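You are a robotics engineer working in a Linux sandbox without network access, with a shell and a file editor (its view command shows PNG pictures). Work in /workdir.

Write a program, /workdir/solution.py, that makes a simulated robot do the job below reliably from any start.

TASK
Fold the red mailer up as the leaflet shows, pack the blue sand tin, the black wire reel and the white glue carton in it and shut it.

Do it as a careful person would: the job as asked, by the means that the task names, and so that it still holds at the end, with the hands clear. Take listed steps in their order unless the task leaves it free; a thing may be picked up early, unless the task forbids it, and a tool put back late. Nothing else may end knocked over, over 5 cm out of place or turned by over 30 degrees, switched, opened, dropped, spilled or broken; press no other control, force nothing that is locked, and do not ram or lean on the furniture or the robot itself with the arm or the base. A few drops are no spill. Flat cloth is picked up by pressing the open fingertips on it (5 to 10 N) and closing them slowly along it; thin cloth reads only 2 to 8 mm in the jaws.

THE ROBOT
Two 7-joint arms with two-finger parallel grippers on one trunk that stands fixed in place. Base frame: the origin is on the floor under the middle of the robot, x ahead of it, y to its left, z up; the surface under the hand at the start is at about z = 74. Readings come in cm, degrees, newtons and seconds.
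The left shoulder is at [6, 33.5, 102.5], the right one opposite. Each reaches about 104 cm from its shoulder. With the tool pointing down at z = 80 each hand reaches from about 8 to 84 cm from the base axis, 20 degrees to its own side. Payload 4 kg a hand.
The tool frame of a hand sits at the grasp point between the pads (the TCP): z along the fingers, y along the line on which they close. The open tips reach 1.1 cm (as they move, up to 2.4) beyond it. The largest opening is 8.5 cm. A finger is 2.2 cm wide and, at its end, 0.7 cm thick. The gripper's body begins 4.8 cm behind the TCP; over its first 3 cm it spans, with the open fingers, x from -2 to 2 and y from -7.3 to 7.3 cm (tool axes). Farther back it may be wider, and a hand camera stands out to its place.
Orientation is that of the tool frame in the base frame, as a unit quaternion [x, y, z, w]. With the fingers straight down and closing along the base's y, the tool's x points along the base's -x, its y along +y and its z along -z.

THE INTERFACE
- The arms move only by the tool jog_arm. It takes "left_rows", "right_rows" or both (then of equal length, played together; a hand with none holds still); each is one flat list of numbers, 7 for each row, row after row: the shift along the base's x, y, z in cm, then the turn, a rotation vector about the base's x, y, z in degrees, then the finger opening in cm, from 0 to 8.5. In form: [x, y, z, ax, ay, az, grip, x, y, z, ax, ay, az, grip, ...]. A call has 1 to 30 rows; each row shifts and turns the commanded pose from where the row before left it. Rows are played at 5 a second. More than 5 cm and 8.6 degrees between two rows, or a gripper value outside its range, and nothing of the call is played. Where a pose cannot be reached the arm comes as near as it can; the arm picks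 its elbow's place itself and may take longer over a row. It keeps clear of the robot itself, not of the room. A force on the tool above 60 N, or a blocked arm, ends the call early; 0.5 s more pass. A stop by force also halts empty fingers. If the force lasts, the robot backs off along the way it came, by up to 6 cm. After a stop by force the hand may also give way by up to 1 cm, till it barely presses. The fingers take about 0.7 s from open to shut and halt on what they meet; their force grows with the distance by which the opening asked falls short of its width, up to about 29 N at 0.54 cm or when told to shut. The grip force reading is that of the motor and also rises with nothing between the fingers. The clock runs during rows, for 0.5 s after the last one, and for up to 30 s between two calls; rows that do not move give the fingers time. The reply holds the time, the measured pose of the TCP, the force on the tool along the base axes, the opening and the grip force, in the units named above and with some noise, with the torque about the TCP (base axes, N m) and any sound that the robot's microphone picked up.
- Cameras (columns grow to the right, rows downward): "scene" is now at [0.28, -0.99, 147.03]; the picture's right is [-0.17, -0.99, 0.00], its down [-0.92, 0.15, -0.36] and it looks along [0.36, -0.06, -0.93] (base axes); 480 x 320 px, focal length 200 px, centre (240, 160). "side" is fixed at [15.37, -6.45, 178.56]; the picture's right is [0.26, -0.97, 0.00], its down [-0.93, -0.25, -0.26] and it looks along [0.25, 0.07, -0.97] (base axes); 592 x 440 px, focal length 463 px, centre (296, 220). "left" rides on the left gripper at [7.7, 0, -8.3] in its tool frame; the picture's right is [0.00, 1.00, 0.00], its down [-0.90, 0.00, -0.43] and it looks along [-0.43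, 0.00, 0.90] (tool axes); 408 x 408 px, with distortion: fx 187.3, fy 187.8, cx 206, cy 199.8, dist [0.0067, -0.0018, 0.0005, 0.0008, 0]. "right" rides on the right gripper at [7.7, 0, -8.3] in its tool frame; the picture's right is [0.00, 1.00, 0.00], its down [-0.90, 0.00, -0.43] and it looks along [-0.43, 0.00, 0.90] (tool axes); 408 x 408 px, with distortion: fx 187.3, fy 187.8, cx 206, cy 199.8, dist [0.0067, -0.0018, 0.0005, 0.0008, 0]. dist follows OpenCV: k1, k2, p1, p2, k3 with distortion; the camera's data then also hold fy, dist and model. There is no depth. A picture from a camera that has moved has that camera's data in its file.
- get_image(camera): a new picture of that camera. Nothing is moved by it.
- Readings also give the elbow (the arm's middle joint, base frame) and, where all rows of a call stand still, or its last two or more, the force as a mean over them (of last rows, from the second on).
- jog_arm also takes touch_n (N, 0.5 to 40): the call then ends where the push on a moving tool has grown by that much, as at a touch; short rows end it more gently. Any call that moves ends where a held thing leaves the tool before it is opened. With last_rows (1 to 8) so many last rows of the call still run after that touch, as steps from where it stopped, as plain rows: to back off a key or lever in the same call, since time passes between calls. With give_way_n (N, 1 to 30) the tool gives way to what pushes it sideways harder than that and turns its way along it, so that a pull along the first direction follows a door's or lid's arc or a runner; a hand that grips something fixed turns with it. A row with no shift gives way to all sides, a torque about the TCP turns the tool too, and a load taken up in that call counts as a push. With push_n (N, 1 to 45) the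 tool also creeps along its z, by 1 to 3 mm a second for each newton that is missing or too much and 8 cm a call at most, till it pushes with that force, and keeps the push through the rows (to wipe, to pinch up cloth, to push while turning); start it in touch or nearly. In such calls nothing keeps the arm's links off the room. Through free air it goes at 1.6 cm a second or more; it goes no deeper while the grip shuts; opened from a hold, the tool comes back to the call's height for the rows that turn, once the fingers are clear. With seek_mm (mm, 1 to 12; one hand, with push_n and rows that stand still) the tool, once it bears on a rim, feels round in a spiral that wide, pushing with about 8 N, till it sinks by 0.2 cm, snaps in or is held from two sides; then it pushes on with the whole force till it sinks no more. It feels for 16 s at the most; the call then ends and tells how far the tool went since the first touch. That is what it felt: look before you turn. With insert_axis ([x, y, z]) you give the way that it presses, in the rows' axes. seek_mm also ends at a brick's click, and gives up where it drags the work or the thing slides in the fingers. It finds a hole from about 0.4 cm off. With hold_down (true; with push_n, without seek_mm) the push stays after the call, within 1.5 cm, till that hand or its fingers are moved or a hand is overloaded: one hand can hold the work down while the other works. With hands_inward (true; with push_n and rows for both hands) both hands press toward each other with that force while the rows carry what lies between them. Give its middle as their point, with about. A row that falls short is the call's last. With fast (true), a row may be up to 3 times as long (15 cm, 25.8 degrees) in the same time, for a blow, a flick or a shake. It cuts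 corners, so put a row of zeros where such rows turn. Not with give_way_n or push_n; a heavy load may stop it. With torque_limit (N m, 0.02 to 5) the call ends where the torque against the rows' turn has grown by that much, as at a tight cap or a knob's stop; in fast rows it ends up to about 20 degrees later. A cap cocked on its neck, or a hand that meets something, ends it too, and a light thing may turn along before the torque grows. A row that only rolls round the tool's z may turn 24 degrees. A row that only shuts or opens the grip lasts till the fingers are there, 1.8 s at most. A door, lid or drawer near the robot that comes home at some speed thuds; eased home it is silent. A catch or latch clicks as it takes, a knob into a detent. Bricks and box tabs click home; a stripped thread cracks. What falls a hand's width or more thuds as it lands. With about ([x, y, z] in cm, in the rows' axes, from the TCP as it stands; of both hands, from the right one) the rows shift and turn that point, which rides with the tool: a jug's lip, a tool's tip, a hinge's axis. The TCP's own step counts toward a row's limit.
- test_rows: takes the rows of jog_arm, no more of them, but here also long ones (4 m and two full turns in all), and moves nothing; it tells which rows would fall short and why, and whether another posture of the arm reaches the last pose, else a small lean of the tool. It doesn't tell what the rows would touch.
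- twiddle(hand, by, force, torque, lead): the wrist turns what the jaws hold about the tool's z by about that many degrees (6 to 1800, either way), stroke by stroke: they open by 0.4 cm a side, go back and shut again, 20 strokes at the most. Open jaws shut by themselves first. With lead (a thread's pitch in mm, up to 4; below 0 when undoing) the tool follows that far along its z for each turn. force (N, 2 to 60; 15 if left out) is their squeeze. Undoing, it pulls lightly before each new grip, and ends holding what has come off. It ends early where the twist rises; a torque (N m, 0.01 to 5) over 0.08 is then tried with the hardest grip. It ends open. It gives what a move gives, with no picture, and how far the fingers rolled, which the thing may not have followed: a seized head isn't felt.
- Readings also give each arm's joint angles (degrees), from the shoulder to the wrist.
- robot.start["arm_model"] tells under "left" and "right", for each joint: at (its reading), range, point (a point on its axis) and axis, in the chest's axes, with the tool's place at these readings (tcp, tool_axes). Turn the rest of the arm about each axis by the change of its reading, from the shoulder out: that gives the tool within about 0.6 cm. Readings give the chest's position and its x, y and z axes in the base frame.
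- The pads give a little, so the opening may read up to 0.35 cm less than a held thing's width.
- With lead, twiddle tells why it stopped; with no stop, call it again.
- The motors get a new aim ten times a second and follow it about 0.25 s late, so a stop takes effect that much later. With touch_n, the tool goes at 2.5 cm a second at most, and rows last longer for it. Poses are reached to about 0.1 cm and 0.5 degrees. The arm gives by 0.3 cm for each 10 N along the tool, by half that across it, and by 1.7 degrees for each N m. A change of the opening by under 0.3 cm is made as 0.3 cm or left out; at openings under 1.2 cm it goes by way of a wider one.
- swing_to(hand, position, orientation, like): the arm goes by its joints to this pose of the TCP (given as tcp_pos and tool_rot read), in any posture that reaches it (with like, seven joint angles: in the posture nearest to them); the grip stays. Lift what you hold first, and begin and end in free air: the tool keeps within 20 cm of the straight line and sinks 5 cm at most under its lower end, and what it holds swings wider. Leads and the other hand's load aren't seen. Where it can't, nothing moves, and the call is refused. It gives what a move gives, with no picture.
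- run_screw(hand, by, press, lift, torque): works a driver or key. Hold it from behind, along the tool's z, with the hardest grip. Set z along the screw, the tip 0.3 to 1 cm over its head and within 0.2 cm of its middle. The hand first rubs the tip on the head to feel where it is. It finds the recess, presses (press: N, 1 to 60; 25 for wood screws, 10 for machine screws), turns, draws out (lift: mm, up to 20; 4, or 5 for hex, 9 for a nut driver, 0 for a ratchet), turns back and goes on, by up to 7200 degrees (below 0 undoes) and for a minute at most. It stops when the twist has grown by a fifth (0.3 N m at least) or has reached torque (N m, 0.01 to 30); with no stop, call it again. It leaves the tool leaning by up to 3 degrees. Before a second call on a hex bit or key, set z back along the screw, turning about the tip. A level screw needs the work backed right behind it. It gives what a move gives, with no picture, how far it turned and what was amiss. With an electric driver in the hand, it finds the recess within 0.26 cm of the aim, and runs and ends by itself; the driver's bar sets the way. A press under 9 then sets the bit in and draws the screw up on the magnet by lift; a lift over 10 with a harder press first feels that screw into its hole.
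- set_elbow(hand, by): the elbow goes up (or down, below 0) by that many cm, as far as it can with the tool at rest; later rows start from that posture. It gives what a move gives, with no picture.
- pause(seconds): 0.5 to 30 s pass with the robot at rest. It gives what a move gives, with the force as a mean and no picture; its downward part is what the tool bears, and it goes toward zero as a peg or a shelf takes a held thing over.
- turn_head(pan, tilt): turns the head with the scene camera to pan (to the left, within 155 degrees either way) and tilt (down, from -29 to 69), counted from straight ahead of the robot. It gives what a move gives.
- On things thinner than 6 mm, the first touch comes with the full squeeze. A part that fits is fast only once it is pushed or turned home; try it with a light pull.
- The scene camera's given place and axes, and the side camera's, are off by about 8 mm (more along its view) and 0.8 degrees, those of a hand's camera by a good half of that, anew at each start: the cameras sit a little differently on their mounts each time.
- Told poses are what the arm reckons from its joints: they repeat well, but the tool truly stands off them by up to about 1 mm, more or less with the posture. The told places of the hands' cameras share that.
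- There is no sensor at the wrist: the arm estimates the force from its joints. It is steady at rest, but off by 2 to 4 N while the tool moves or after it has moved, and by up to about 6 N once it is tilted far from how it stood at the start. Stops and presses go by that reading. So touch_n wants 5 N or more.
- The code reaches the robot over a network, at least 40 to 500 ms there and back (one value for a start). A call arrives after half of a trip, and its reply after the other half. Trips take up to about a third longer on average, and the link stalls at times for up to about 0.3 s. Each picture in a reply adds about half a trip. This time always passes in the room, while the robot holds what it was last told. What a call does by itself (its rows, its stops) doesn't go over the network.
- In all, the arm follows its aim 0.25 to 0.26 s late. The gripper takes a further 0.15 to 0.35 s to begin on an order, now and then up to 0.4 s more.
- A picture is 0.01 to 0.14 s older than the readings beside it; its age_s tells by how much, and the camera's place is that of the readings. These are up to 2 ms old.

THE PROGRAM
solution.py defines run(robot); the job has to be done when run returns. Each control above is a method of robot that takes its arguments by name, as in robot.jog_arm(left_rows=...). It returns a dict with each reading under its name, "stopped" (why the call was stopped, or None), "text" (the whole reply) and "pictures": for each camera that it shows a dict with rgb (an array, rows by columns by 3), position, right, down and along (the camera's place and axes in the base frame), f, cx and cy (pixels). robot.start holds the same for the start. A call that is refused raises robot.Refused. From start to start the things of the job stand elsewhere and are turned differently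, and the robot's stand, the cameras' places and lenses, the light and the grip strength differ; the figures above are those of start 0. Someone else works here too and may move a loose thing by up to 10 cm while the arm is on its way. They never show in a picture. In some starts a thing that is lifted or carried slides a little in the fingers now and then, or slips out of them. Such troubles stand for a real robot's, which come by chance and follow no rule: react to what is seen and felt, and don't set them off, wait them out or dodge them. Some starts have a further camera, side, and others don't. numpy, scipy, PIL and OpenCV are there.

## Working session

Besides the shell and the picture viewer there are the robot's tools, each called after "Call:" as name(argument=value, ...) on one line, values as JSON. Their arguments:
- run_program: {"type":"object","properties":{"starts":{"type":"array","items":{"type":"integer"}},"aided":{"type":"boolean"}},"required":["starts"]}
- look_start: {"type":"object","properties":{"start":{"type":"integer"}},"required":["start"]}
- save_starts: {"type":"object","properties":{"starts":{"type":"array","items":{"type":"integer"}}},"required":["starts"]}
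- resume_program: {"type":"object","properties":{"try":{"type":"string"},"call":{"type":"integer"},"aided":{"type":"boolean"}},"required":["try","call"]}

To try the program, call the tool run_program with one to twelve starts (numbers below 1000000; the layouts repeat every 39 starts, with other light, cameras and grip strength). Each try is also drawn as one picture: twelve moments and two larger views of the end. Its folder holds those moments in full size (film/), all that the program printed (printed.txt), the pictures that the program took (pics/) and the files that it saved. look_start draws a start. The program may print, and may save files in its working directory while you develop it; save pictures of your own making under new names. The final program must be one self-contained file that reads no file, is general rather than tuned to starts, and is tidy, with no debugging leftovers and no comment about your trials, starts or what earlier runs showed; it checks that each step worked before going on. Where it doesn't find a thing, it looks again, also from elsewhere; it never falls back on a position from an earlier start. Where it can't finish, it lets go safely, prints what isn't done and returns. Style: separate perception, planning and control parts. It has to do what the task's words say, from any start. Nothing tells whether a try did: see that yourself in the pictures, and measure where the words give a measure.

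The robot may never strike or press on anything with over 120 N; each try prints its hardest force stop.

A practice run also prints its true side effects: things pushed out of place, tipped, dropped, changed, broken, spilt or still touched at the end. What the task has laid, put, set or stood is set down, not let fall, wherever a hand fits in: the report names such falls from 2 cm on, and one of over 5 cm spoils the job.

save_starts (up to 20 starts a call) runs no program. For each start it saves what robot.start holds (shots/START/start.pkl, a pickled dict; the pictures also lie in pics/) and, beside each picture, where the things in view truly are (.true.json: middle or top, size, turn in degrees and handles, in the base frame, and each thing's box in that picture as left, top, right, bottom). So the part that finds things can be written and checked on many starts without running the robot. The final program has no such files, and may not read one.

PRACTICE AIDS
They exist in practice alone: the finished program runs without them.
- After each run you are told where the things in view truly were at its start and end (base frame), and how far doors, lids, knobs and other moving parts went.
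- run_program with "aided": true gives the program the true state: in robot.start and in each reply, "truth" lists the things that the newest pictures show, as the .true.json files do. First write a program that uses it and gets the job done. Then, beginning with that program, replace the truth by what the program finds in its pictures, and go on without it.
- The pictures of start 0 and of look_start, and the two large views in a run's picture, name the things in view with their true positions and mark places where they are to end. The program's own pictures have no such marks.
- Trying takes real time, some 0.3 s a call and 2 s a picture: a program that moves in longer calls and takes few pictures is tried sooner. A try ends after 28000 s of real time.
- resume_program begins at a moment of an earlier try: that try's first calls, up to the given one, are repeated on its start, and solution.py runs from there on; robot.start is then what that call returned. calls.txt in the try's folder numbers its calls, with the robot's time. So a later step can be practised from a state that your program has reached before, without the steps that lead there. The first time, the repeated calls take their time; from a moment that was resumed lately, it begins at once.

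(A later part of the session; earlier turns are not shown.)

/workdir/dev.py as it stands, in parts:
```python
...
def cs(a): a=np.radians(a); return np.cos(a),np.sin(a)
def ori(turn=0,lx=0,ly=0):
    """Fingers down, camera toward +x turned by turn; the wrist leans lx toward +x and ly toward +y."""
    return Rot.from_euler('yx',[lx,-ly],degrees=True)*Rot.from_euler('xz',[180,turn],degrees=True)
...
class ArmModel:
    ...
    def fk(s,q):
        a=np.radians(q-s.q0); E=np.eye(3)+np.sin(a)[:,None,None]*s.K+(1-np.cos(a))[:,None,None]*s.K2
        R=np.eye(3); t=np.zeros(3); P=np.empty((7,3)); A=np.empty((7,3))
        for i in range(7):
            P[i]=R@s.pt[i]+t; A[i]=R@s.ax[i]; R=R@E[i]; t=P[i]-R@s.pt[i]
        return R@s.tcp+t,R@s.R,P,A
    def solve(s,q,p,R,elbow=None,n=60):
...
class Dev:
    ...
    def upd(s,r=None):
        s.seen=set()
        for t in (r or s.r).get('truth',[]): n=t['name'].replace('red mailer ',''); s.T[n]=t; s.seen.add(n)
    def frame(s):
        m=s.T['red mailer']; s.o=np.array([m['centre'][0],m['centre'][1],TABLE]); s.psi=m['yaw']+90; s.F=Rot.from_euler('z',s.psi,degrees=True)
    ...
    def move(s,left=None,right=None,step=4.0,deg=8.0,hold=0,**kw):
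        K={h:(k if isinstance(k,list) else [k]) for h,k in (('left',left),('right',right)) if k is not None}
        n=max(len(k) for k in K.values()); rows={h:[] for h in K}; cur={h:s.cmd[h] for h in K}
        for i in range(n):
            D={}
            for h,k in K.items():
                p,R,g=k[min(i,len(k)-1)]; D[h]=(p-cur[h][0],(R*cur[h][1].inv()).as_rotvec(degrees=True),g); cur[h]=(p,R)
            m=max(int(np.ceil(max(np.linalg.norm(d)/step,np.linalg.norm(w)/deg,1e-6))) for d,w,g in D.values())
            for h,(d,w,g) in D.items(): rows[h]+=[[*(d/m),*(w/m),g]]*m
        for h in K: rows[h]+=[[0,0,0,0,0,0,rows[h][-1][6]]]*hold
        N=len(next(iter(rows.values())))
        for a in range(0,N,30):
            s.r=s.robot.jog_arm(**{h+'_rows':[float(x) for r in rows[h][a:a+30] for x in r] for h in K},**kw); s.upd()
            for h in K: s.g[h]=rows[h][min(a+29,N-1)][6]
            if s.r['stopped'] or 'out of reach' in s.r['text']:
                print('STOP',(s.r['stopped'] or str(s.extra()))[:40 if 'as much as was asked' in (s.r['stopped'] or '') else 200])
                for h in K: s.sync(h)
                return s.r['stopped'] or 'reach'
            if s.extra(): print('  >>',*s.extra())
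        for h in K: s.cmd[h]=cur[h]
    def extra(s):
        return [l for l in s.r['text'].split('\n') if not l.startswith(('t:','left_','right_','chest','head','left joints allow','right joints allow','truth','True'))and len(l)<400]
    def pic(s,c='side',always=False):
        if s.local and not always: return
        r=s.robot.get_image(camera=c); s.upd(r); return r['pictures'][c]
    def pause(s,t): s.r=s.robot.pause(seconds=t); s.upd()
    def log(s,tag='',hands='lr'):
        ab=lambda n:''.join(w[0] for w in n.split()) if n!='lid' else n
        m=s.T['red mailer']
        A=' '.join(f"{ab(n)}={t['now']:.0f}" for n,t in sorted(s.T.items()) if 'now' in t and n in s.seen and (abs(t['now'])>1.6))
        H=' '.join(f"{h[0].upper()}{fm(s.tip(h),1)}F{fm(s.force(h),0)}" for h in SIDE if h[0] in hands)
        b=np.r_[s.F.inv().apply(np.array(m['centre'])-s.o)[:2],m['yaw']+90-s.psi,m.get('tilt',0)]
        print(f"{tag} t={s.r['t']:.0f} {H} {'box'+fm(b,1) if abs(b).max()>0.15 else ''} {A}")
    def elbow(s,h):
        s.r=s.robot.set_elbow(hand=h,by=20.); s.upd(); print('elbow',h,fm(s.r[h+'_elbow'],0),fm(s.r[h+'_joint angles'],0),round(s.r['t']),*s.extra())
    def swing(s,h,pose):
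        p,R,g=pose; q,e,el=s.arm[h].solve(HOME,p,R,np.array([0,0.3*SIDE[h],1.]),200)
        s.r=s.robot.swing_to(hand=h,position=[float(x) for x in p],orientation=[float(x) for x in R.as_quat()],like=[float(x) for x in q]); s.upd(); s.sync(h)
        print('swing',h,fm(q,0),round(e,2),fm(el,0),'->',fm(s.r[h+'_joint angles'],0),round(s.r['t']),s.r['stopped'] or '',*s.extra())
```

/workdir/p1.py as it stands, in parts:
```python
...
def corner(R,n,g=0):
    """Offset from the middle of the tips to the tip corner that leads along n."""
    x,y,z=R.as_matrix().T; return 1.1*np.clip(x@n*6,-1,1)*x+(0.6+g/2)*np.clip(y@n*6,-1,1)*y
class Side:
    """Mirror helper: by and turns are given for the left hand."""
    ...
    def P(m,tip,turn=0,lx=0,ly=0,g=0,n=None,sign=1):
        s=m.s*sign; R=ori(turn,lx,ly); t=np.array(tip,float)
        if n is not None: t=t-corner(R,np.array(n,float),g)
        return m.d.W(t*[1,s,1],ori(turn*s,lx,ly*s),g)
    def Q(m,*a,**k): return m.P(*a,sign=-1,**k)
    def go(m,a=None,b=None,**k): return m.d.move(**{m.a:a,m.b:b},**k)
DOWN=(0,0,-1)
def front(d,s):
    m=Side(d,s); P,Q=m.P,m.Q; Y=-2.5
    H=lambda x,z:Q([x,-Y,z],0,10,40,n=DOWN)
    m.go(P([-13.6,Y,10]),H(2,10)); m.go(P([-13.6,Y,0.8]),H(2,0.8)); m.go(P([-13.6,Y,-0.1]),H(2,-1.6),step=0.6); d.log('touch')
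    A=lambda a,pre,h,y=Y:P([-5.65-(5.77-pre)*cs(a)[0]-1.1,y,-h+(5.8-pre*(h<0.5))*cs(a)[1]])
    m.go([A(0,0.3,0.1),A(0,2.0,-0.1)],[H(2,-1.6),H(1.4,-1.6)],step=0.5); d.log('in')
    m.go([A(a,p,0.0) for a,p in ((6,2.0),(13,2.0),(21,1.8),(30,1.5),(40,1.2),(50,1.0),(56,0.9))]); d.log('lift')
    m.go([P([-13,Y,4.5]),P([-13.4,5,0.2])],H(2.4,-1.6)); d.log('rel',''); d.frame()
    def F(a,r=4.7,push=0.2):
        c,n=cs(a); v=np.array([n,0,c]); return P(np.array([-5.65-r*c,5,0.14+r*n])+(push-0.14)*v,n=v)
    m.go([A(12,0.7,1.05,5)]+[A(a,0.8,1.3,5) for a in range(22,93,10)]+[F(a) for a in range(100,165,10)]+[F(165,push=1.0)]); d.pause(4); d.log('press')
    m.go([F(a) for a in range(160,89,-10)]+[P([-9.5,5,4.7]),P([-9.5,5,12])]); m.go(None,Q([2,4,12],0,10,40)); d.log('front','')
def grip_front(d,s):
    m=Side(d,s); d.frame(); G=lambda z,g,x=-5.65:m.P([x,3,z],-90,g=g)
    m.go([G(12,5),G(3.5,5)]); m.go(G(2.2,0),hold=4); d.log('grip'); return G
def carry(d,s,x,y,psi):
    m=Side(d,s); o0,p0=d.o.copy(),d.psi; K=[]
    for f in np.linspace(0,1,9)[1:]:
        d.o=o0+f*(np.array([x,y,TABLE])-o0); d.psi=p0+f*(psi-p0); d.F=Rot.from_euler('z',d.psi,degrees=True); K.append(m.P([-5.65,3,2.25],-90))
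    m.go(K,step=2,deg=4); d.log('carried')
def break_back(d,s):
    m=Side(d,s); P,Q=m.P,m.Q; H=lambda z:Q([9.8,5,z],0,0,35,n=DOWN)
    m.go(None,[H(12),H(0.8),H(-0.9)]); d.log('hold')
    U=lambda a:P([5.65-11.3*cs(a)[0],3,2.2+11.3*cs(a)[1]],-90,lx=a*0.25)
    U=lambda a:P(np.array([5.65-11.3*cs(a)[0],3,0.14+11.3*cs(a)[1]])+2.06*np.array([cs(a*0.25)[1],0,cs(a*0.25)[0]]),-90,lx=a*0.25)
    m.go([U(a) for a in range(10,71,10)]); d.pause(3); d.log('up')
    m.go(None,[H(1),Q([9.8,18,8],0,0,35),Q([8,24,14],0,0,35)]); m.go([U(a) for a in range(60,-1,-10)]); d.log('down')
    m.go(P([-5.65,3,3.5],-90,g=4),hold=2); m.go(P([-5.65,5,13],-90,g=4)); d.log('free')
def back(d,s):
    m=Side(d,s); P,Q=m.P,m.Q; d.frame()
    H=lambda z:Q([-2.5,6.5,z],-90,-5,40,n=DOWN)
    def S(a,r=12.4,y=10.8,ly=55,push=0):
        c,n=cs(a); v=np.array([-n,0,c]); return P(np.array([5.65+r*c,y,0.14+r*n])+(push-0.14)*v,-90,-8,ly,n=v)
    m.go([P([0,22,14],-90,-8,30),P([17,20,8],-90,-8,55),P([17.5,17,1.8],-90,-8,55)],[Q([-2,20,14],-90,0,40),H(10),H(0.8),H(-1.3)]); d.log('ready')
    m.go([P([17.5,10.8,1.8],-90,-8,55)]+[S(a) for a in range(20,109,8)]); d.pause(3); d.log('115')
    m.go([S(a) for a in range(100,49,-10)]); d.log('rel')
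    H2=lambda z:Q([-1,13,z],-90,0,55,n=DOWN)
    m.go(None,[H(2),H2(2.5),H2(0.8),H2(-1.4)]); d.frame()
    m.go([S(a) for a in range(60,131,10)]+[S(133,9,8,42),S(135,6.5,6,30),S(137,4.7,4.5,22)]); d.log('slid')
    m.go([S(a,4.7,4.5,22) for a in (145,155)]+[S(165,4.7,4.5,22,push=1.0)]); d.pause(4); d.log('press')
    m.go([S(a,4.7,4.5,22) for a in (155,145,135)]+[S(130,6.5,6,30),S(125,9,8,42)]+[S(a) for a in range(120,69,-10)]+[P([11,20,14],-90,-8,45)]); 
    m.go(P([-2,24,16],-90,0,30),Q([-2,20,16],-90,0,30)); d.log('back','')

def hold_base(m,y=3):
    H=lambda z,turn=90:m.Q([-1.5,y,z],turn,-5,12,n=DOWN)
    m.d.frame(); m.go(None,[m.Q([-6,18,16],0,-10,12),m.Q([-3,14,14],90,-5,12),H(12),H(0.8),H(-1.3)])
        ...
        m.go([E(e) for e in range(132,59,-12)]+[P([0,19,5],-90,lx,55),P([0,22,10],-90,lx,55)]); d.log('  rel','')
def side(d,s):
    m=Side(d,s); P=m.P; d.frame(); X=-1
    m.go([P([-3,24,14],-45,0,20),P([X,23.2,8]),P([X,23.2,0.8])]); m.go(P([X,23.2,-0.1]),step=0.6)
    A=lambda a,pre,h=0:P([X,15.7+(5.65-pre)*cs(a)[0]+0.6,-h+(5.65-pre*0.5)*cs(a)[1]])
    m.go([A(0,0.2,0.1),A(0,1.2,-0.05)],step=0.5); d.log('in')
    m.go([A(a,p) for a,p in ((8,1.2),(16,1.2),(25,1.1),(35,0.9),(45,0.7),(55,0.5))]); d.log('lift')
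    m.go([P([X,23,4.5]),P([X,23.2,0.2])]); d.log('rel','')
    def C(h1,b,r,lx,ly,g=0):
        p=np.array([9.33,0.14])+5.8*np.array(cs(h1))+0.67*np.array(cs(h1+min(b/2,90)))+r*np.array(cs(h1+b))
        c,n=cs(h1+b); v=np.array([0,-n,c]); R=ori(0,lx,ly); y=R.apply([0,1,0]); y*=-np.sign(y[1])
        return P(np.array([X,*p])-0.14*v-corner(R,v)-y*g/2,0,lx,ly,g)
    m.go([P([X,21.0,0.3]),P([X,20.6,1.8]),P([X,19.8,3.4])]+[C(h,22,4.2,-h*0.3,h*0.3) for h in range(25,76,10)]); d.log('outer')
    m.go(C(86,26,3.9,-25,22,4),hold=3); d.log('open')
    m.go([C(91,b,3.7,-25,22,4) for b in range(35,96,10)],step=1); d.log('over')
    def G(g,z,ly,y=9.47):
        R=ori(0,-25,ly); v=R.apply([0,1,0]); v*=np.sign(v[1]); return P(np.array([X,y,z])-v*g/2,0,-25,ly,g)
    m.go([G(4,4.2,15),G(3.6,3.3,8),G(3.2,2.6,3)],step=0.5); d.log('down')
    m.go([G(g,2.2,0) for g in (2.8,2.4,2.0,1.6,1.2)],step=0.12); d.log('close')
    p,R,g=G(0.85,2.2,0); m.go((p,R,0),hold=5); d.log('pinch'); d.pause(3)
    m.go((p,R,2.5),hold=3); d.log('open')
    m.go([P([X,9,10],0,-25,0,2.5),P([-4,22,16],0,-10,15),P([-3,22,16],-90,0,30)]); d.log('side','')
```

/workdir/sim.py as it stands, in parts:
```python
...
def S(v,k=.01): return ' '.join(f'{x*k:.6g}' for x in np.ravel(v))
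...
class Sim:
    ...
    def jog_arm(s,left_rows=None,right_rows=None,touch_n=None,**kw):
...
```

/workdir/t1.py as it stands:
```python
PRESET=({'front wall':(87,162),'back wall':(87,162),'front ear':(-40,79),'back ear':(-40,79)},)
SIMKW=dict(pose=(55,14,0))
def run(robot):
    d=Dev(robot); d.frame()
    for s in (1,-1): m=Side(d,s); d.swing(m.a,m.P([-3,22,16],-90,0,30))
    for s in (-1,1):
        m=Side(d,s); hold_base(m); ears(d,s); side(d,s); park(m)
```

```bash
cd /workdir; python3 - <<'EOF'
s=open('dev.py').read()
a=s.index("        for a in range(0,N,30):"); b=s.index("            if s.r['stopped'] or 'out of")
s=s[:a]+"""        a=0; lifted=False
        while a<N:
            n,bad=min((s.ahead(h,rows[h][a:a+30]),h) for h in K); n0=min(30,N-a)
            if n<n0 and not lifted:
                lifted=True; n=max(0,n-1)
                if n==0: s.elbow(bad); continue
                todo=bad
            else: todo=None; n=max(n,min(n0,3)) if lifted else n0; lifted=False
            s.r=s.robot.jog_arm(**{h+'_rows':[float(x) for r in rows[h][a:a+n] for x in r] for h in K},**kw); s.upd(); a+=n
            for h in K: s.g[h]=rows[h][a-1][6]
"""+s[b:]
s=s.replace("""            if s.extra(): print('  >>',*s.extra())
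        for h in K""","""            if s.extra(): print('  >>',*s.extra())
            if todo: s.elbow(todo)
        for h in K""")
s=s.replace("""    def extra(s):""","""    def ahead(s,h,rows):
        A=s.arm[h]; q=np.array(s.r[h+'_joint angles'],float); p,M,P,_=A.fk(q); R=Rot.from_matrix(M)
        def room(q,el): return min((q-A.lim[:,0])[[0,2,4,5,6]].min()-10,(A.lim[:,1]-q)[[0,2,4,5,6]].min()-10,(el[1]+39)*2,(el[2]-112)*2)
        last=room(q,P[3])
        for i,r in enumerate(rows):
            p=p+r[:3]; R=Rot.from_rotvec(r[3:6],degrees=True)*R; q,e,el=A.solve(q,p,R,n=4); now=room(q,el)
            if now<0 and now<last-0.3: return i
            last=now
        return len(rows)
    def extra(s):""")
open('dev.py','w').write(s)
p=open('p1.py').read()
p=p.replace("m.go(C(86,26,3.9,-25,22,4),hold=3)","m.go(C(86,26,3.9,-25,22,4.6),hold=3)").replace("[C(91,b,3.7,-25,22,4) for b in range(35,96,10)]","[C(91,b,3.4,-25,22,4.6) for b in range(35,96,10)]").replace("[G(4,4.2,15),G(3.6,3.3,8),G(3.2,2.6,3)]","[G(4.2,4.2,15),G(3.7,3.3,8),G(3.2,2.6,3)]")
p=p.replace("""    m.go([C(91,b,3.4,-25,22,4.6) for b in range(35,96,10)],step=1); d.log('over')""","""    for B in (45,65,85,95): m.go([C(91,b,3.4,-25,22,4.6) for b in (B-10,B)],step=1); d.log('over',m.a[0])""")
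open('p1.py','w').write(p)
EOF
cat dev.py p1.py t1.py > solution.py; python3 sim.py 38 50,0.7,180,8,20| cut -c1-220 | head -42
```

```text
swing left (-38,38,-24,89,-15,66,115) 0.0 (26,49,136) -> (-38,38,-24,89,-15,66,115) 1 
swing right (-7,35,-27,96,-20,46,89) 0.0 (29,-37,137) -> (-7,35,-27,96,-20,46,89) 1 
elbow right (28,-29,138) (11,32,2,97,-39,53,105) 9
  >> touch: right prong~right back ear
ear t=18 R(2.4,-6.2,1.6)F(-1,-1,0)  bw=91 fw=87 lbe=-40 lfe=-40 rbe=142 rfe=-40
elbow right (42,-26,124) (11,59,1,100,-95,52,160) 21
  rel t=22   bw=91 fw=87 lbe=-40 lfe=-40 rbe=81 rfe=-40
elbow right (35,-35,133) (-2,43,2,120,-78,58,161) 24
  >> WARN: right joint7 limit
elbow right (38,-31,130) (5,49,1,123,-88,56,171) 26
  >> WARN: right joint7 limit
ear t=34 R(-2.4,-6.3,1.6)F(1,-1,0)  bw=91 fw=91 lbe=-40 lfe=-40 rbe=80 rfe=141
  rel t=37   bw=91 fw=91 lbe=-40 lfe=-40 rbe=80 rfe=80
in t=44 L(-1.2,2.1,0.5)F(0,2,23) R(-1.0,-21.5,0.0)F(0,-12,0) box(0.0,0.2,0.0,0.0) bw=90 fw=90 lbe=-40 lfe=-40 rbe=80 rfe=80
lift t=46 L(-1.2,2.1,0.5)F(0,2,23) R(-1.0,-19.6,4.6)F(0,-5,2) box(0.0,0.2,0.0,0.0) bw=90 fw=90 lbe=-40 lfe=-40 rbe=80 rfe=80 riw=33 rwt=15
rel t=47  box(0.0,0.2,0.0,0.0) bw=90 fw=90 lbe=-40 lfe=-40 rbe=80 rfe=80 riw=8
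outer t=50 L(-1.2,2.0,0.5)F(0,1,23) R(0.0,-11.3,10.8)F(-1,-1,0) box(0.0,0.2,0.0,0.0) bw=86 fw=86 lbe=-40 lfe=-40 rbe=86 rfe=86 riw=25 row=66 rwt=11
open t=51 L(-1.2,2.0,0.5)F(0,1,23) R(0.0,-11.2,9.6)F(0,-1,1) box(0.0,0.2,0.0,0.0) bw=86 fw=86 lbe=-40 lfe=-40 rbe=88 rfe=88 riw=20 row=84 rwt=8
over t=53 R(0.0,-9.6,8.5)F(0,-2,3) box(0.0,0.2,0.0,0.0) bw=86 fw=86 lbe=-40 lfe=-40 rbe=90 rfe=90 riw=28 row=90 rwt=14
over t=54 R(0.0,-8.4,7.6)F(0,-3,2) box(0.0,0.3,0.0,0.0) bw=86 fw=86 lbe=-40 lfe=-40 rbe=91 rfe=91 riw=32 row=91 rwt=30
over t=55 R(0.0,-7.3,6.8)F(0,-2,3) box(0.0,0.3,0.0,0.0) bw=86 fw=86 lbe=-40 lfe=-40 rbe=92 rfe=92 riw=32 row=91 rwt=47
over t=56 R(0.0,-7.2,6.3)F(0,-2,5) box(0.0,0.3,0.0,0.0) bw=86 fw=86 lbe=-40 lfe=-40 rbe=92 rfe=92 riw=35 row=91 rwt=51
down t=58 L(-1.2,2.0,0.5)F(0,0,23) R(-1.0,-7.8,2.9)F(0,2,3) box(0.0,0.3,0.0,0.0) bw=87 fw=88 lbe=-40 lfe=-40 rbe=89 rfe=89 riw=70 row=88 rwt=79
close t=61 L(-1.2,1.9,0.5)F(0,0,23) R(-1.0,-8.7,2.2)F(0,3,0) box(0.0,0.2,0.0,0.0) bw=88 fw=88 lbe=-40 lfe=-40 rbe=89 rfe=89 riw=96 row=89 rwt=80
  >> sound: a click
pinch t=63 L(-1.2,1.9,0.5)F(0,0,23) R(-1.0,-8.8,2.2)F(0,3,0) box(0.0,0.2,0.0,0.0) bw=89 fw=89 lbe=-40 lfe=-40 rbe=89 rfe=89 riw=92 row=89 rwt=89
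open t=68 L(-1.2,1.9,0.5)F(0,0,23) R(-1.0,-9.0,2.2)F(0,0,0) box(0.0,0.2,0.0,0.0) bw=89 fw=89 lbe=-40 lfe=-40 rbe=89 rfe=89 riw=91 row=89 rwt=89
side t=72  box(0.0,0.2,0.0,0.0) bw=89 fw=89 lbe=-40 lfe=-40 rbe=89 rfe=89 riw=90 row=89 rwt=89
  >> touch: left prong~left back ear
ear t=97 L(2.4,6.2,1.6)F(-1,1,0)  bw=91 fw=89 lbe=142 lfe=-40 rbe=89 rfe=89 riw=90 row=89 rwt=90
  rel t=100   bw=91 fw=89 lbe=80 lfe=-40 rbe=89 rfe=89 riw=90 row=89 rwt=90
ear t=109 L(-2.4,6.3,1.6)F(1,1,0)  bw=90 fw=90 lbe=80 lfe=141 rbe=89 rfe=89 riw=90 row=89 rwt=90
  rel t=112   bw=90 fw=90 lbe=80 lfe=80 rbe=89 rfe=89 riw=90 row=89 rwt=90
in t=119 L(-1.0,21.5,0.0)F(0,12,0) R(-1.2,-2.1,0.5)F(0,-2,23) box(0.0,-0.2,0.0,0.0) bw=90 fw=90 lbe=80 lfe=80 rbe=89 rfe=89 riw=90 row=89 rwt=90
lift t=121 L(-1.0,19.6,4.6)F(0,5,2) R(-1.2,-2.1,0.5)F(0,-2,23) box(0.0,-0.2,0.0,0.0) bw=90 fw=90 lbe=80 lfe=80 liw=33 lwt=15 rbe=89 rfe=89 riw=90 row=89 rwt=90
rel t=122  box(0.0,-0.2,0.0,0.0) bw=90 fw=90 lbe=80 lfe=80 liw=7 rbe=89 rfe=89 riw=90 row=89 rwt=90
outer t=124 L(0.0,11.3,10.8)F(-1,1,0) R(-1.2,-2.0,0.5)F(0,-1,23) box(0.0,-0.3,0.0,0.0) bw=89 fw=89 lbe=88 lfe=87 liw=25 low=66 lwt=11 rbe=89 rfe=89 riw=90 row=89 rwt=90
open t=126 L(0.0,11.2,9.6)F(0,1,1) R(-1.2,-2.0,0.5)F(0,-1,23) box(0.0,-0.3,0.0,0.0) bw=89 fw=89 lbe=89 lfe=89 liw=20 low=84 lwt=8 rbe=89 rfe=89 riw=90 row=89 rwt=90
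over t=127 L(0.0,9.6,8.5)F(0,2,3) box(0.0,-0.3,0.0,0.0) bw=89 fw=89 lbe=90 lfe=90 liw=28 low=90 lwt=14 rbe=89 rfe=89 riw=90 row=89 rwt=90
over t=128 L(0.0,8.4,7.6)F(0,3,2) box(0.0,-0.3,0.0,0.0) bw=89 fw=89 lbe=90 lfe=90 liw=31 low=90 lwt=30 rbe=89 rfe=89 riw=90 row=89 rwt=90
over t=129 L(0.0,7.3,6.8)F(0,2,3) box(0.0,-0.3,0.0,0.0) bw=89 fw=89 lbe=90 lfe=90 liw=31 low=90 lwt=47 rbe=89 rfe=89 riw=90 row=89 rwt=90
over t=130 L(0.0,7.2,6.3)F(0,2,4) box(0.0,-0.3,0.0,0.0) bw=89 fw=89 lbe=90 lfe=90 liw=33 low=90 lwt=53 rbe=89 rfe=89 riw=90 row=89 rwt=90
```

```bash
cd /workdir; python3 - <<'EOF'
p=open('p1.py').read()
a=p.index('def hold_base'); b=p.index('def side(')
p=p[:a]+'''PARK=dict(tip=[-4,19,15],turn=20,lx=-10,ly=15)
def hold_base(m,y=3):
    H=lambda z:m.Q([1.2-0.62*max(0,z-1),y,z],0,-32,12,n=DOWN)
    m.d.frame(); m.go(None,[H(11),H(0.8)],step=2.5); m.go(None,H(-1.3),step=0.7)
def park(m):
    m.go(None,[m.Q([-5,3,11],0,-32,12),m.Q(**PARK)],step=2.5)
def ears(d,s):
    m=Side(d,s); P=m.P; d.frame()
    for f in (1,-1):
        o=(90,-20 if f>0 else 0,28)
        def E(e,r=4.3):
            c,n=cs(e); v=np.array([-f*c,-n,0]); R=ori(*o)
            return P(np.array([f*(5.65-r*n),9+r*c,1.5])-0.14*v-corner(R,v)*[1,1,0],*o)
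        m.go([P([0,19,10],*o),P([f*12.5,17,8],*o),P([f*12.5,13.4,1.5],*o)],step=3)
        m.go([E(e) for e in range(0,146,12)],step=1.5); d.pause(4); d.log('ear',m.a[0])
        m.go([E(e) for e in range(132,59,-12)]+[P([0,16,4],*o),P([0,19,10],*o)],step=2); d.log('  rel','')
'''+p[b:]
p=p.replace("H=lambda z:Q([-2.5,6.5,z],-90,-5,40,n=DOWN)","H=lambda z:Q([-1.5,7,z],90,-5,32,n=DOWN)").replace("Q([-2,20,14],-90,0,40),H(10)","Q([-2,18,14],90,0,30),H(10)")
p=p.replace("H2=lambda z:Q([-1,13,z],-90,0,55,n=DOWN)","H2=lambda z:Q([-1,14.3,z],0,0,35,n=DOWN)").replace("[H(2),H2(2.5),H2(0.8),H2(-1.4)]","[H(3),Q([-1,14.3,6],90,0,25),H2(6),H2(0.8),H2(-1.4)]")
p=p.replace("m.go(P([-2,24,16],-90,0,30),Q([-2,20,16],-90,0,30))","m.go([P([-2,24,16],-90,0,30),P(**PARK)],Q(**PARK))")
p=p.replace("m.go([P([-3,24,14],-45,0,20),P([X,23.2,8]),P([X,23.2,0.8])]); m.go(P([X,23.2,-0.1]),step=0.6)","m.go([P([0,23.2,8],45),P([0.5,23.2,6]),P([0.5,23.2,0.8])],step=3); m.go(P([0.5,23.2,-0.1]),step=0.6)")
p=p.replace("A=lambda a,pre,h=0:P([X,15.7","A=lambda a,pre,h=0:P([0.5,15.7").replace("P([-4,22,16],0,-10,15),P([-3,22,16],-90,0,30)]","P(**PARK)]")
p=p.replace("for B in (45,65,85,95): m.go([C(91,b,3.4,-25,22,4.6) for b in (B-10,B)],step=1); d.log('over',m.a[0])","m.go([C(91,b,3.4,-25,22,4.6) for b in range(35,96,10)],step=1); d.log('over',m.a[0])")
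p=p.replace("((8,1.2),(16,1.2),(25,1.1),(35,0.9),(45,0.7),(55,0.5))","((8,1.3),(16,1.3),(25,1.2),(35,1.0),(45,0.9),(55,0.8),(62,0.7))").replace("A(0,1.2,-0.05)","A(0,1.3,-0.05)")
open('p1.py','w').write(p)
EOF
cat > t2.py <<'EOF'
def run(robot):
    d=Dev(robot); d.frame(); W=d.W
    s=1 if np.hypot(*(d.o[:2]+d.F.apply([-13,0,0])[:2]-[6,33.5]))>33 else -1
    m=Side(d,s)
    d.swing(m.a,m.P([-8,10,25])); d.swing(m.b,m.Q([3,18,25]))
    front(d,s); grip_front(d,s); carry(d,s,min(d.o[0],max(52,d.o[0]-3)),14,0); break_back(d,s); back(d,1)
    if d.o[0]<52:
        m=Side(d,-1); d.frame(); m.go(m.P([-7,10,15],-45,-5),m.Q([-4,30,20],20,-10,15)); grip_front(d,-1); carry(d,-1,54,15,0); m.go(m.P([-5.65,3,3.5],-90,g=4),hold=2); m.go([m.P([-5.65,5,13],-90,g=4),m.P(**PARK)],m.Q(**PARK))
    m=Side(d,1); hold_base(m); ears(d,1); m.go(m.P(**PARK)); park(m)
    m=Side(d,-1); hold_base(m); ears(d,-1); d.pic('left'); side(d,-1); d.pic('right'); park(m)
    m=Side(d,1); hold_base(m); side(d,1); park(m); d.pic('left'); d.pic('right')
EOF
cat dev.py p1.py t2.py > solution.py; python3 sim.py 38 | sed 's/ [lr][bf]e=-[0-9]*//g' | cut -c1-200 
```

```text
swing left (-11,22,-41,91,15,72,-39) 0.0 (21,36,142) -> (-11,22,-41,91,15,72,-39) 0 
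swing right (19,43,-18,50,12,88,-26) 0.0 (33,-24,133) -> (19,43,-18,50,12,88,-26) 1 
touch t=5 L(-13.6,-2.5,0.0)F(0,0,1) R(1.1,-2.1,0.6)F(0,0,26)  
in t=7 L(-12.0,-2.5,0.1)F(-22,0,0) R(1.4,-2.1,0.6)F(12,0,26) box(0.5,0.0,0.0,0.0) 
lift t=10 L(-10.1,-2.5,4.4)F(-9,0,5) R(1.1,-2.1,0.6)F(7,0,26) box(0.6,0.0,0.0,0.0) fw=48
rel t=11  box(0.6,0.0,0.0,0.0) fw=16
press t=19 L(-2.3,5.0,1.4)F(-4,0,14) R(1.1,-2.2,0.6)F(2,0,26) box(0.2,0.0,-1.0,0.0) fw=164
front t=23  box(0.2,0.0,-1.0,0.0) fw=93
grip t=29 L(-5.6,3.0,2.3)F(0,0,1) R(1.9,-3.9,12.0)F(0,0,0)  fw=90
carried t=31 L(-5.6,3.0,2.3)F(0,0,0) R(5.2,-7.0,12.0)F(0,0,0)  fw=90
hold t=33 L(-5.6,3.0,2.3)F(0,0,0) R(9.8,-4.5,0.5)F(0,0,16)  fw=90
up t=38 L(2.2,3.0,12.7)F(-2,1,0) R(9.8,-4.5,0.5)F(0,0,16) box(3.6,0.0,0.0,68.0) bw=68 fw=40
elbow right (39,-25,128) (14,53,2,77,-47,52,17) 40
down t=43 L(-5.6,3.0,2.3)F(1,0,2) R(8.0,-24.0,14.0)F(0,0,0)  bw=29 fw=90
free t=46 L(-5.7,5.0,13.0)F(0,0,0) R(8.0,-24.0,14.0)F(0,0,0)  bw=29 fw=86
elbow left (30,45,135) (-25,40,2,92,-41,63,137) 49
ready t=51 L(17.5,17.0,1.8)F(0,0,0) R(-1.2,-6.1,0.9)F(0,0,23)  bw=29 fw=86
  >> touch: left prong~left lid wing, right driver~right lid wing
115 t=58 L(2.7,10.3,13.0)F(2,1,1) R(-1.3,-6.1,0.9)F(-1,0,23) box(-0.4,0.0,2.0,0.0) bw=96 fw=86 llw=17 lid=9 rlw=-5
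  >> touch: left prong~left lid wing
rel t=60 L(14.3,11.5,8.7)F(0,0,0) R(-1.3,-6.1,0.9)F(-1,0,23) box(-0.4,0.0,2.0,0.0) bw=52 fw=86 llw=4
  >> touch: left prong~left lid wing
  >> touch: left prong~left lid wing, left knuckle~left lid wing, left driver~lid
slid t=68 L(3.0,3.6,4.1)F(1,1,3) R(-1.1,-13.8,0.5)F(0,-1,23) box(-0.2,0.0,1.0,0.0) bw=130 fw=86 llw=4 lid=4
press t=73 L(2.2,3.5,2.7)F(11,0,25) R(-1.1,-13.8,0.5)F(0,0,23) box(-0.2,0.0,1.0,0.0) bw=150 fw=86 llw=4
  >> touch: left driver~lid, left driver~left lid wing, left knuckle~left lid wing, left prong~left lid wing
back t=81  box(-0.4,-0.1,2.0,0.0) bw=84 fw=85 llw=4
  >> touch: left prong~left back ear
ear t=98 L(2.4,6.5,1.5)F(-1,1,0)  bw=86 fw=85 lbe=140 llw=3
  rel t=102   bw=84 fw=85 lbe=80 llw=3
  >> touch: left prong~left front ear
ear t=112 L(-2.4,6.6,1.5)F(1,1,0)  bw=84 fw=89 lbe=80 lfe=140 llw=3
  rel t=116   bw=83 fw=89 lbe=79 lfe=80 llw=3
  >> touch: right prong~right back ear
ear t=138 R(2.4,-6.5,1.5)F(-1,-1,0)  bw=86 fw=88 lbe=79 lfe=79 llw=2 rbe=141
  rel t=142   bw=84 fw=87 lbe=79 lfe=79 llw=2 rbe=80
  >> touch: right prong~right front ear
ear t=153 R(-2.4,-6.6,1.5)F(1,-1,0) box(0.0,0.1,-1.0,0.0) bw=83 fw=89 lbe=78 lfe=78 llw=2 rbe=80 rfe=139
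  rel t=156  box(0.0,0.1,-1.0,0.0) bw=83 fw=89 lbe=78 lfe=78 llw=2 rbe=80 rfe=79
in t=163 L(2.1,2.7,0.9)F(0,3,22) R(0.5,-21.5,0.0)F(0,-12,0) box(0.0,0.2,0.0,0.0) bw=83 fw=88 lbe=78 lfe=78 llw=2 rbe=80 rfe=79
lift t=165 L(2.1,2.6,0.9)F(0,2,22) R(0.5,-19.0,4.9)F(0,-5,4) box(0.0,0.3,0.0,0.0) bw=83 fw=88 lbe=78 lfe=78 llw=2 rbe=80 rfe=79 riw=41 rwt=15
rel t=166  box(0.0,0.3,0.0,0.0) bw=83 fw=88 lbe=78 lfe=78 llw=2 rbe=80 rfe=79 riw=11 rwt=-2
outer t=169 L(2.1,2.5,0.9)F(0,1,22) R(0.0,-11.3,10.8)F(-1,-1,0) box(0.0,0.3,0.0,0.0) bw=81 fw=84 lbe=78 lfe=78 llw=2 rbe=83 rfe=84 riw=33 row=61 rwt=12
open t=170 L(2.1,2.5,0.9)F(0,0,22) R(0.0,-11.2,9.7)F(0,-1,1) box(0.0,0.3,0.0,0.0) bw=80 fw=84 lbe=78 lfe=78 llw=2 rbe=87 rfe=88 riw=29 row=79 rwt=9
over t=173 R(0.0,-7.2,6.2)F(0,-1,3) box(0.0,0.3,0.0,0.0) bw=80 fw=84 lbe=78 lfe=78 llw=2 rbe=97 rfe=94 riw=43 row=91 rwt=45
down t=175 L(2.1,2.5,0.9)F(0,0,22) R(-1.0,-7.7,3.0)F(0,2,4) box(0.0,0.3,0.0,0.0) bw=81 fw=84 lbe=78 lfe=78 llw=2 rbe=89 rfe=89 riw=103 row=89 rwt=45
  >> touch: left driver~right driver
close t=178 L(2.1,2.5,0.9)F(0,0,22) R(-1.0,-8.6,2.3)F(0,4,1) box(0.0,0.3,0.0,0.0) bw=85 fw=86 lbe=78 lfe=78 llw=2 rbe=90 rfe=90 riw=121 row=90 rwt=53
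pinch t=180 L(2.1,2.4,0.9)F(0,0,22) R(-1.0,-8.8,2.2)F(0,8,0) box(0.0,0.3,0.0,0.0) bw=87 fw=87 lbe=78 lfe=78 llw=2 rbe=90 rfe=90 riw=129 row=90 rwt=50
open t=185 L(2.1,2.4,0.9)F(0,0,22) R(-1.0,-8.9,2.3)F(0,2,0) box(0.0,0.2,0.0,0.0) bw=87 fw=88 lbe=78 lfe=78 llw=2 rbe=89 rfe=89 riw=122 row=90 rwt=48
side t=187  box(0.0,0.2,0.0,0.0) bw=85 fw=88 lbe=77 lfe=78 llw=2 rbe=83 rfe=84 riw=74 row=48 rwt=25
  >> touch: right driver~right inner wall
  >> touch: right driver~right inner wall
  >> touch: right driver~right inner wall
  >> touch: right driver~right inner wall
  >> touch: right driver~right inner wall
in t=200 L(0.5,21.5,0.0)F(0,12,0) R(2.0,-2.8,0.9)F(0,-3,22) box(0.0,-0.2,0.0,0.0) bw=84 fw=87 lbe=77 lfe=77 llw=2 rbe=86 rfe=83 riw=88 row=46 rwt=30
  >> touch: right driver~right inner wall
lift t=202 L(0.5,19.0,4.9)F(0,5,4) R(2.0,-2.7,0.9)F(0,-2,22) box(0.0,-0.3,0.0,0.0) bw=84 fw=87 lbe=77 lfe=77 liw=41 llw=2 lwt=15 rbe=87 rfe=83 riw=88 row=46 rwt=30
  >> touch: right driver~right inner wall
rel t=204  box(0.0,-0.3,0.0,0.0) bw=84 fw=87 lbe=77 lfe=77 liw=11 llw=2 lwt=-2 rbe=87 rfe=83 riw=88 row=46 rwt=30
  >> touch: right driver~right inner wall
outer t=206 L(0.0,11.3,10.8)F(-1,1,0) R(2.0,-2.6,0.9)F(0,-1,22) box(0.0,-0.3,0.0,0.0) bw=84 fw=86 lbe=85 lfe=85 liw=33 llw=2 low=62 lwt=12 rbe=87 rfe=83 riw=88 row=47 rwt=30
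  >> touch: right driver~right inner wall WARN: left joint jump
open t=208 L(0.0,11.2,9.7)F(0,1,1) R(2.0,-2.6,0.9)F(0,-1,22) box(0.0,-0.3,0.0,0.0) bw=84 fw=86 lbe=88 lfe=88 liw=29 llw=2 low=79 lwt=9 rbe=87 rfe=83 riw=88 row=47 rwt=30
  >> touch: right driver~right inner wall
over t=210 L(0.0,7.2,6.2)F(0,1,3) box(0.0,-0.3,0.0,0.0) bw=84 fw=86 lbe=93 lfe=92 liw=42 llw=2 low=91 lwt=46 rbe=87 rfe=83 riw=88 row=47 rwt=30
  >> touch: right driver~right inner wall
down t=213 L(-1.0,7.8,2.9)F(0,-2,3) R(2.0,-2.6,0.9)F(0,-1,22) box(0.0,-0.3,0.0,0.0) bw=85 fw=86 lbe=89 lfe=89 liw=83 llw=2 low=88 lwt=66 rbe=86 rfe=83 riw=88 row=47 rwt=31
  >> touch: right driver~right inner wall
close t=216 L(-1.0,8.7,2.2)F(0,-3,0) R(2.0,-2.5,0.9)F(0,0,22) box(0.0,-0.3,0.0,0.0) bw=87 fw=87 lbe=90 lfe=90 liw=110 llw=2 low=90 lwt=66 rbe=84 rfe=84 riw=88 row=47 rwt=31
  >> touch: right driver~right inner wall
pinch t=217 L(-1.0,8.8,2.2)F(0,-4,0) R(2.0,-2.5,0.9)F(0,0,22) box(0.0,-0.3,0.0,0.0) bw=87 fw=87 lbe=90 lfe=90 liw=117 llw=2 low=90 lwt=63 rbe=84 rfe=84 riw=88 row=47 rwt=31
  >> touch: right driver~right inner wall
open t=222 L(-1.0,8.9,2.3)F(0,-2,0) R(2.0,-2.5,0.9)F(0,0,22) box(0.0,-0.2,0.0,0.0) bw=87 fw=87 lbe=89 lfe=89 liw=110 llw=2 low=89 lwt=60 rbe=84 rfe=84 riw=88 row=47 rwt=31
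  >> touch: right driver~right inner wall
side t=224  box(0.0,-0.2,0.0,0.0) bw=86 fw=87 lbe=84 lfe=84 liw=66 llw=2 low=48 lwt=34 rbe=83 rfe=84 riw=88 row=47 rwt=31
  >> touch: right driver~right inner wall
real 18 sim 227 fmax 48
```

```bash
cd /workdir; python3 - <<'EOF'
p=open('p1.py').read()
p=p.replace("""    def S(a,r=12.4,y=10.8,ly=55,push=0):
        c,n=cs(a); v=np.array([-n,0,c]); return P(np.array([5.65+r*c,y,0.14+r*n])+(push-0.14)*v,-90,-8,ly,n=v)""","""    def S(a,r=12.4,y=10.8,ly=55,push=0,turn=-80):
        c,n=cs(a); v=np.array([-n,0,c]); return P(np.array([5.65+r*c,y,0.14+r*n])+(push-0.14)*v,turn,-8*(ly>25),ly,n=v)""")
a=p.index("    m.go([S(a) for a in range(60,131,10)]"); b=p.index("    m.go([P([-2,24,16]")
p=p[:a]+"""    up=[S(a,turn=np.interp(a,[70,120],[-80,0])) for a in range(60,126,10)]+[S(128,9,8,42,0,0),S(132,6.5,6,30,0,0)]+[S(a,4.7,4.5,15,0,0) for a in (135,145,155)]
    m.go(up,step=2.5); d.log('slid',m.a[0])
    m.go(S(165,4.7,4.5,15,1.2,0),step=0.6); d.pause(6); d.log('press')
    m.go(up[:0:-1]+[P([11,20,14],-60,-8,45)],step=2.5)
"""+p[b:]
p=p.replace("Q([-1.5,7,z],90,-5,32,n=DOWN)","Q([-2,7.5,z],90,-5,33,n=DOWN)").replace("[P([-2,24,16],-90,0,30),P(**PARK)]","[P([-2,24,16],-40,0,30),P(**PARK)]")
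p=p.replace("[F(165,push=1.0)]); d.pause(4)","[F(165,push=1.2)]); d.pause(6)")
p=p.replace("range(0,146,12)],step=1.5); d.pause(4)","range(0,151,10)],step=1.5); d.pause(5)").replace("range(132,59,-12)","range(140,59,-10)")
a=p.index("    m.go([G(4.2,4.2,15)"); b=p.index("    m.go((p,R,2.5)")
p=p[:a]+"""    def glide(*K):
        K=np.array(K,float); out=[]
        for u,v in zip(K,K[1:]):
            n=max(2,int(np.ceil(abs(u[0]-v[0])/0.35))); out+=[G(*(u+(v-u)*f)) for f in np.arange(1,n+1)/n]
        m.go(out,step=0.2,deg=3)
    glide((4.6,4.5,22),(2.4,4.4,36)); d.log('narrow',m.a[0])
    glide((2.4,4.4,36),(2.0,3.8,18),(1.6,3.2,0)); d.log('down',m.a[0])
    p,R,g=G(0.9,3.2,0); m.go((p,R,0.65),hold=5); d.log('pinch',m.a[0])
    p,R,g=G(0.9,1.2,0); m.go((p,R,0.65),step=0.3); d.log('stroke',m.a[0])
    m.go((p,R,0),hold=5); d.log('shut',m.a[0]); d.pause(2)
"""+p[b:]
p=p.replace("H=lambda z:m.Q([1.2-0.62*max(0,z-1),y,z],0,-32,12,n=DOWN)","H=lambda z:m.Q([0.6-0.62*max(0,z-1),y,z],0,-32,18,n=DOWN)").replace("def hold_base(m,y=3)","def hold_base(m,y=3.5)")
open('p1.py','w').write(p)
EOF
cat dev.py p1.py t2.py > solution.py; python3 sim.py 38 | sed 's/ [lr][bf]e=-[0-9]*//g' | cut -c1-200 | tail -n +14 | uniq
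```

```text
down t=45 L(-5.6,3.0,2.3)F(1,0,2) R(8.0,-24.0,14.0)F(0,0,0)  bw=29 fw=90
free t=48 L(-5.7,5.0,13.0)F(0,0,0) R(8.0,-24.0,14.0)F(0,0,0)  bw=29 fw=86
elbow left (30,45,135) (-25,40,2,92,-41,63,137) 51
ready t=53 L(17.5,17.0,1.8)F(0,0,0) R(-1.7,-6.6,0.9)F(0,0,23)  bw=29 fw=86
  >> touch: left prong~left lid wing, right driver~right lid wing
115 t=60 L(2.8,10.4,12.9)F(2,1,1) R(-1.8,-6.6,0.9)F(-1,0,23) box(-0.2,0.0,1.0,0.0) bw=98 fw=86 llw=11 lid=9 rlw=-5
  >> touch: left prong~left lid wing
rel t=62 L(14.1,11.5,8.6)F(0,0,0) R(-1.8,-6.6,0.9)F(-1,0,23) box(-0.2,0.0,1.0,0.0) bw=54 fw=86
  >> touch: left prong~left lid wing
slid t=72 L(2.8,4.0,3.0)F(4,1,10) box(-0.4,0.0,2.0,0.0) bw=142 fw=86
press t=79 L(2.3,3.9,1.7)F(6,0,18) R(-1.0,-13.8,0.5)F(0,0,23) box(-0.5,0.0,2.0,0.0) bw=161 fw=83 lid=-12
back t=88  box(-0.8,0.0,3.0,0.0) bw=93 fw=83
  >> touch: right palm~front wall
  >> touch: right palm~front wall, right camera~lid, left prong~left back ear
ear t=106 L(2.8,6.3,1.5)F(-1,1,0) box(-0.1,-0.2,1.0,0.0) bw=88 fw=83 lbe=147
  rel t=110  box(-0.1,-0.2,1.0,0.0) bw=88 fw=83 lbe=85
  >> touch: right palm~front wall
ear t=123 L(-2.7,6.4,1.5)F(1,1,0) box(0.2,-0.6,-1.0,0.0) bw=87 fw=83 lbe=84 lfe=143
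  >> touch: right palm~front wall
  rel t=127  box(0.2,-0.6,-1.0,0.0) bw=87 fw=83 lbe=84 lfe=82
  >> touch: right palm~front wall
  >> WARN: left joint4 limit, left joint jump
  >> touch: left driver~left front ear
  >> touch: left palm~front wall, left driver~left front ear
  >> touch: left palm~front wall, left driver~left front ear, right prong~right back ear
ear t=151 R(2.8,-6.3,1.5)F(-1,-1,0) box(-0.1,0.2,0.0,0.0) bw=88 fw=84 lbe=84 lfe=82 rbe=147
  >> touch: left palm~front wall, left driver~left front ear
  rel t=155  box(-0.1,0.2,0.0,0.0) bw=88 fw=84 lbe=84 lfe=82 rbe=85
  >> touch: left palm~front wall, left driver~left front ear
  >> touch: left palm~front wall, left driver~left front ear, right prong~right front ear
ear t=167 R(-2.7,-6.4,1.5)F(1,-1,0) box(-0.1,0.2,0.0,0.0) bw=87 fw=84 lbe=83 lfe=82 rbe=84 rfe=142
  >> touch: left palm~front wall, left driver~left front ear
  rel t=171  box(-0.1,0.2,0.0,0.0) bw=87 fw=84 lbe=83 lfe=82 rbe=84 rfe=82
  >> touch: left palm~front wall, left driver~left front ear
in t=178 L(1.6,3.1,0.9)F(0,3,22) R(0.5,-21.5,0.0)F(0,-12,0) box(0.0,0.2,0.0,0.0) bw=87 fw=84 lbe=83 lfe=83 rbe=84 rfe=82
  >> touch: left palm~front wall, left driver~left front ear
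lift t=180 L(1.6,3.1,0.9)F(0,3,22) R(0.5,-19.0,4.9)F(0,-5,4) box(0.0,0.3,0.0,0.0) bw=87 fw=85 lbe=83 lfe=84 rbe=84 rfe=82 riw=41 rwt=15
  >> touch: left palm~front wall, left driver~left front ear
rel t=181  box(0.0,0.3,0.0,0.0) bw=87 fw=85 lbe=83 lfe=85 rbe=84 rfe=82 riw=11 rwt=-2
  >> touch: left palm~front wall, left driver~left front ear
outer t=184 L(1.6,3.0,0.9)F(0,2,22) R(0.0,-11.3,10.8)F(-1,-1,0) box(0.0,0.3,0.0,0.0) bw=86 fw=85 lbe=83 lfe=86 rbe=86 rfe=85 riw=32 row=62 rwt=11
  >> touch: left palm~front wall, left driver~left front ear
open t=185 L(1.6,3.0,0.9)F(0,1,22) R(0.0,-11.2,9.6)F(0,-1,1) box(0.0,0.3,0.0,0.0) bw=86 fw=85 lbe=83 lfe=86 rbe=88 rfe=88 riw=29 row=79 rwt=9
  >> touch: left palm~front wall, left driver~left front ear
over t=187 R(0.0,-7.2,6.2)F(0,-1,3) box(0.0,0.3,0.0,0.0) bw=86 fw=85 lbe=83 lfe=86 rbe=92 rfe=92 riw=42 row=91 rwt=46
  >> touch: left palm~front wall, left driver~left front ear
narrow t=192 R(-1.0,-8.6,5.4)F(0,-1,5) box(-0.1,0.3,0.0,0.0) bw=86 fw=85 lbe=82 lfe=86 rbe=89 rfe=89 riw=58 row=88 rwt=58
  >> touch: left palm~front wall, left driver~left front ear
down t=195 R(-1.0,-8.5,3.5)F(0,3,4) box(-0.1,0.3,0.0,0.0) bw=87 fw=86 lbe=82 lfe=83 rbe=89 rfe=89 riw=97 row=89 rwt=71
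  >> touch: left palm~front wall, left driver~left front ear
pinch t=197 R(-1.0,-8.8,3.3)F(0,4,2) box(-0.1,0.3,0.0,0.0) bw=87 fw=87 lbe=82 lfe=82 rbe=90 rfe=90 riw=111 row=90 rwt=69
  >> touch: left palm~front wall
stroke t=199 R(-1.0,-8.8,2.2)F(0,3,15) box(-0.1,0.2,0.0,0.0) bw=88 fw=87 lbe=82 lfe=82 rbe=89 rfe=90 riw=108 row=90 rwt=72
  >> touch: left palm~front wall
shut t=201 R(-1.0,-8.8,2.0)F(0,1,13) box(-0.1,0.2,0.0,0.0) bw=88 fw=87 lbe=82 lfe=82 rbe=89 rfe=90 riw=108 row=90 rwt=72
  >> touch: left palm~front wall
open t=205 L(1.7,2.9,0.9)F(1,0,22) R(-1.0,-8.9,1.3)F(0,2,1) box(-0.1,0.2,0.0,0.0) bw=88 fw=87 lbe=82 lfe=82 rbe=89 rfe=89 riw=104 row=89 rwt=69
  >> touch: left palm~front wall, left driver~left front ear
side t=207  box(-0.1,0.2,0.0,0.0) bw=88 fw=86 lbe=82 lfe=82 rbe=85 rfe=84 riw=62 row=49 rwt=39
  >> WARN: left joint4 limit, left joint jump
  >> touch: right coupler~right inner wall
  >> touch: right driver~right inner wall, right coupler~right inner wall
in t=221 L(0.5,21.5,0.0)F(1,13,0) R(1.1,-3.3,0.9)F(0,-4,22) box(0.1,-0.2,0.0,0.0) bw=90 fw=90 lbe=82 lfe=82 rbe=86 rfe=86 riw=75 row=40 rwt=48
  >> touch: right driver~right inner wall
lift t=223 L(0.5,19.0,4.9)F(0,5,4) R(1.1,-3.3,0.9)F(0,-4,22) box(0.1,-0.2,0.0,0.0) bw=90 fw=90 lbe=82 lfe=82 liw=42 lwt=15 rbe=86 rfe=86 riw=75 row=40 rwt=48
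  >> touch: right driver~right inner wall
rel t=224  box(0.1,-0.2,0.0,0.0) bw=90 fw=90 lbe=82 lfe=81 liw=11 lwt=-2 rbe=86 rfe=86 riw=75 row=40 rwt=48
  >> touch: right driver~right inner wall
outer t=227 L(0.0,11.3,10.8)F(-1,1,0) R(1.1,-3.2,0.9)F(0,-3,22) box(0.1,-0.2,0.0,0.0) bw=90 fw=90 lbe=87 lfe=87 liw=34 low=61 lwt=12 rbe=88 rfe=88 riw=75 row=40 rwt=48
  >> touch: right driver~right inner wall
open t=228 L(0.0,11.2,9.7)F(0,1,1) R(1.1,-3.2,0.9)F(0,-2,22) box(0.1,-0.2,0.0,0.0) bw=90 fw=90 lbe=89 lfe=89 liw=29 low=79 lwt=9 rbe=88 rfe=88 riw=75 row=40 rwt=48
  >> touch: right driver~right inner wall
over t=230 L(0.0,7.2,6.3)F(0,2,5) box(0.1,-0.2,0.0,0.0) bw=90 fw=90 lbe=90 lfe=90 liw=43 low=90 lwt=44 rbe=88 rfe=88 riw=75 row=40 rwt=48
  >> touch: right driver~right inner wall
narrow t=235 L(-1.0,8.6,5.4)F(1,1,5) box(0.0,-0.2,0.0,0.0) bw=91 fw=91 lbe=89 lfe=89 liw=56 low=90 lwt=59 rbe=88 rfe=88 riw=75 row=40 rwt=49
  >> touch: right driver~right inner wall
elbow left (28,27,138) (18,32,5,134,-169,13,148) 238
  >> touch: right driver~right inner wall WARN: left joint5 limit
elbow left (26,22,138) (30,33,13,132,170,8,164) 240
  >> touch: right driver~right inner wall
down t=240 L(-1.0,8.6,3.5)F(0,-1,4) box(0.0,-0.2,0.0,0.0) bw=91 fw=91 lbe=89 lfe=89 liw=70 low=89 lwt=96 rbe=88 rfe=87 riw=75 row=39 rwt=49
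elbow left (26,21,137) (33,34,15,131,154,7,179) 241
  >> touch: right driver~right inner wall WARN: left joint7 limit sound: a click
pinch t=243 L(-1.0,8.9,3.3)F(0,-2,2) box(0.0,-0.2,0.0,0.0) bw=91 fw=91 lbe=89 lfe=89 liw=87 low=89 lwt=93 rbe=87 rfe=87 riw=75 row=39 rwt=49
  >> touch: right driver~right inner wall WARN: left joint7 limit
stroke t=245 L(-1.0,8.9,2.4)F(0,-2,18)  bw=91 fw=91 lbe=89 lfe=89 liw=87 low=90 lwt=93 rbe=87 rfe=87 riw=75 row=39 rwt=49
  >> touch: right driver~right inner wall WARN: left joint7 limit
shut t=247 L(-1.0,8.9,2.2)F(0,-2,15)  bw=91 fw=91 lbe=89 lfe=89 liw=87 low=90 lwt=93 rbe=87 rfe=87 riw=75 row=39 rwt=49
  >> touch: right driver~right inner wall, left link~front wall WARN: left joint7 limit
open t=250 L(-1.0,9.0,1.2)F(0,0,0) R(1.1,-3.1,0.9)F(0,-1,22)  bw=91 fw=91 lbe=89 lfe=89 liw=88 low=89 lwt=92 rbe=87 rfe=87 riw=75 row=39 rwt=49
elbow left (29,23,136) (25,37,5,131,143,13,-169) 251
  >> touch: right driver~right inner wall
side t=253   bw=91 fw=91 lbe=89 lfe=89 liw=88 low=89 lwt=92 rbe=87 rfe=87 riw=75 row=39 rwt=49
  >> touch: right driver~right inner wall
real 26 sim 256 fmax 48
```

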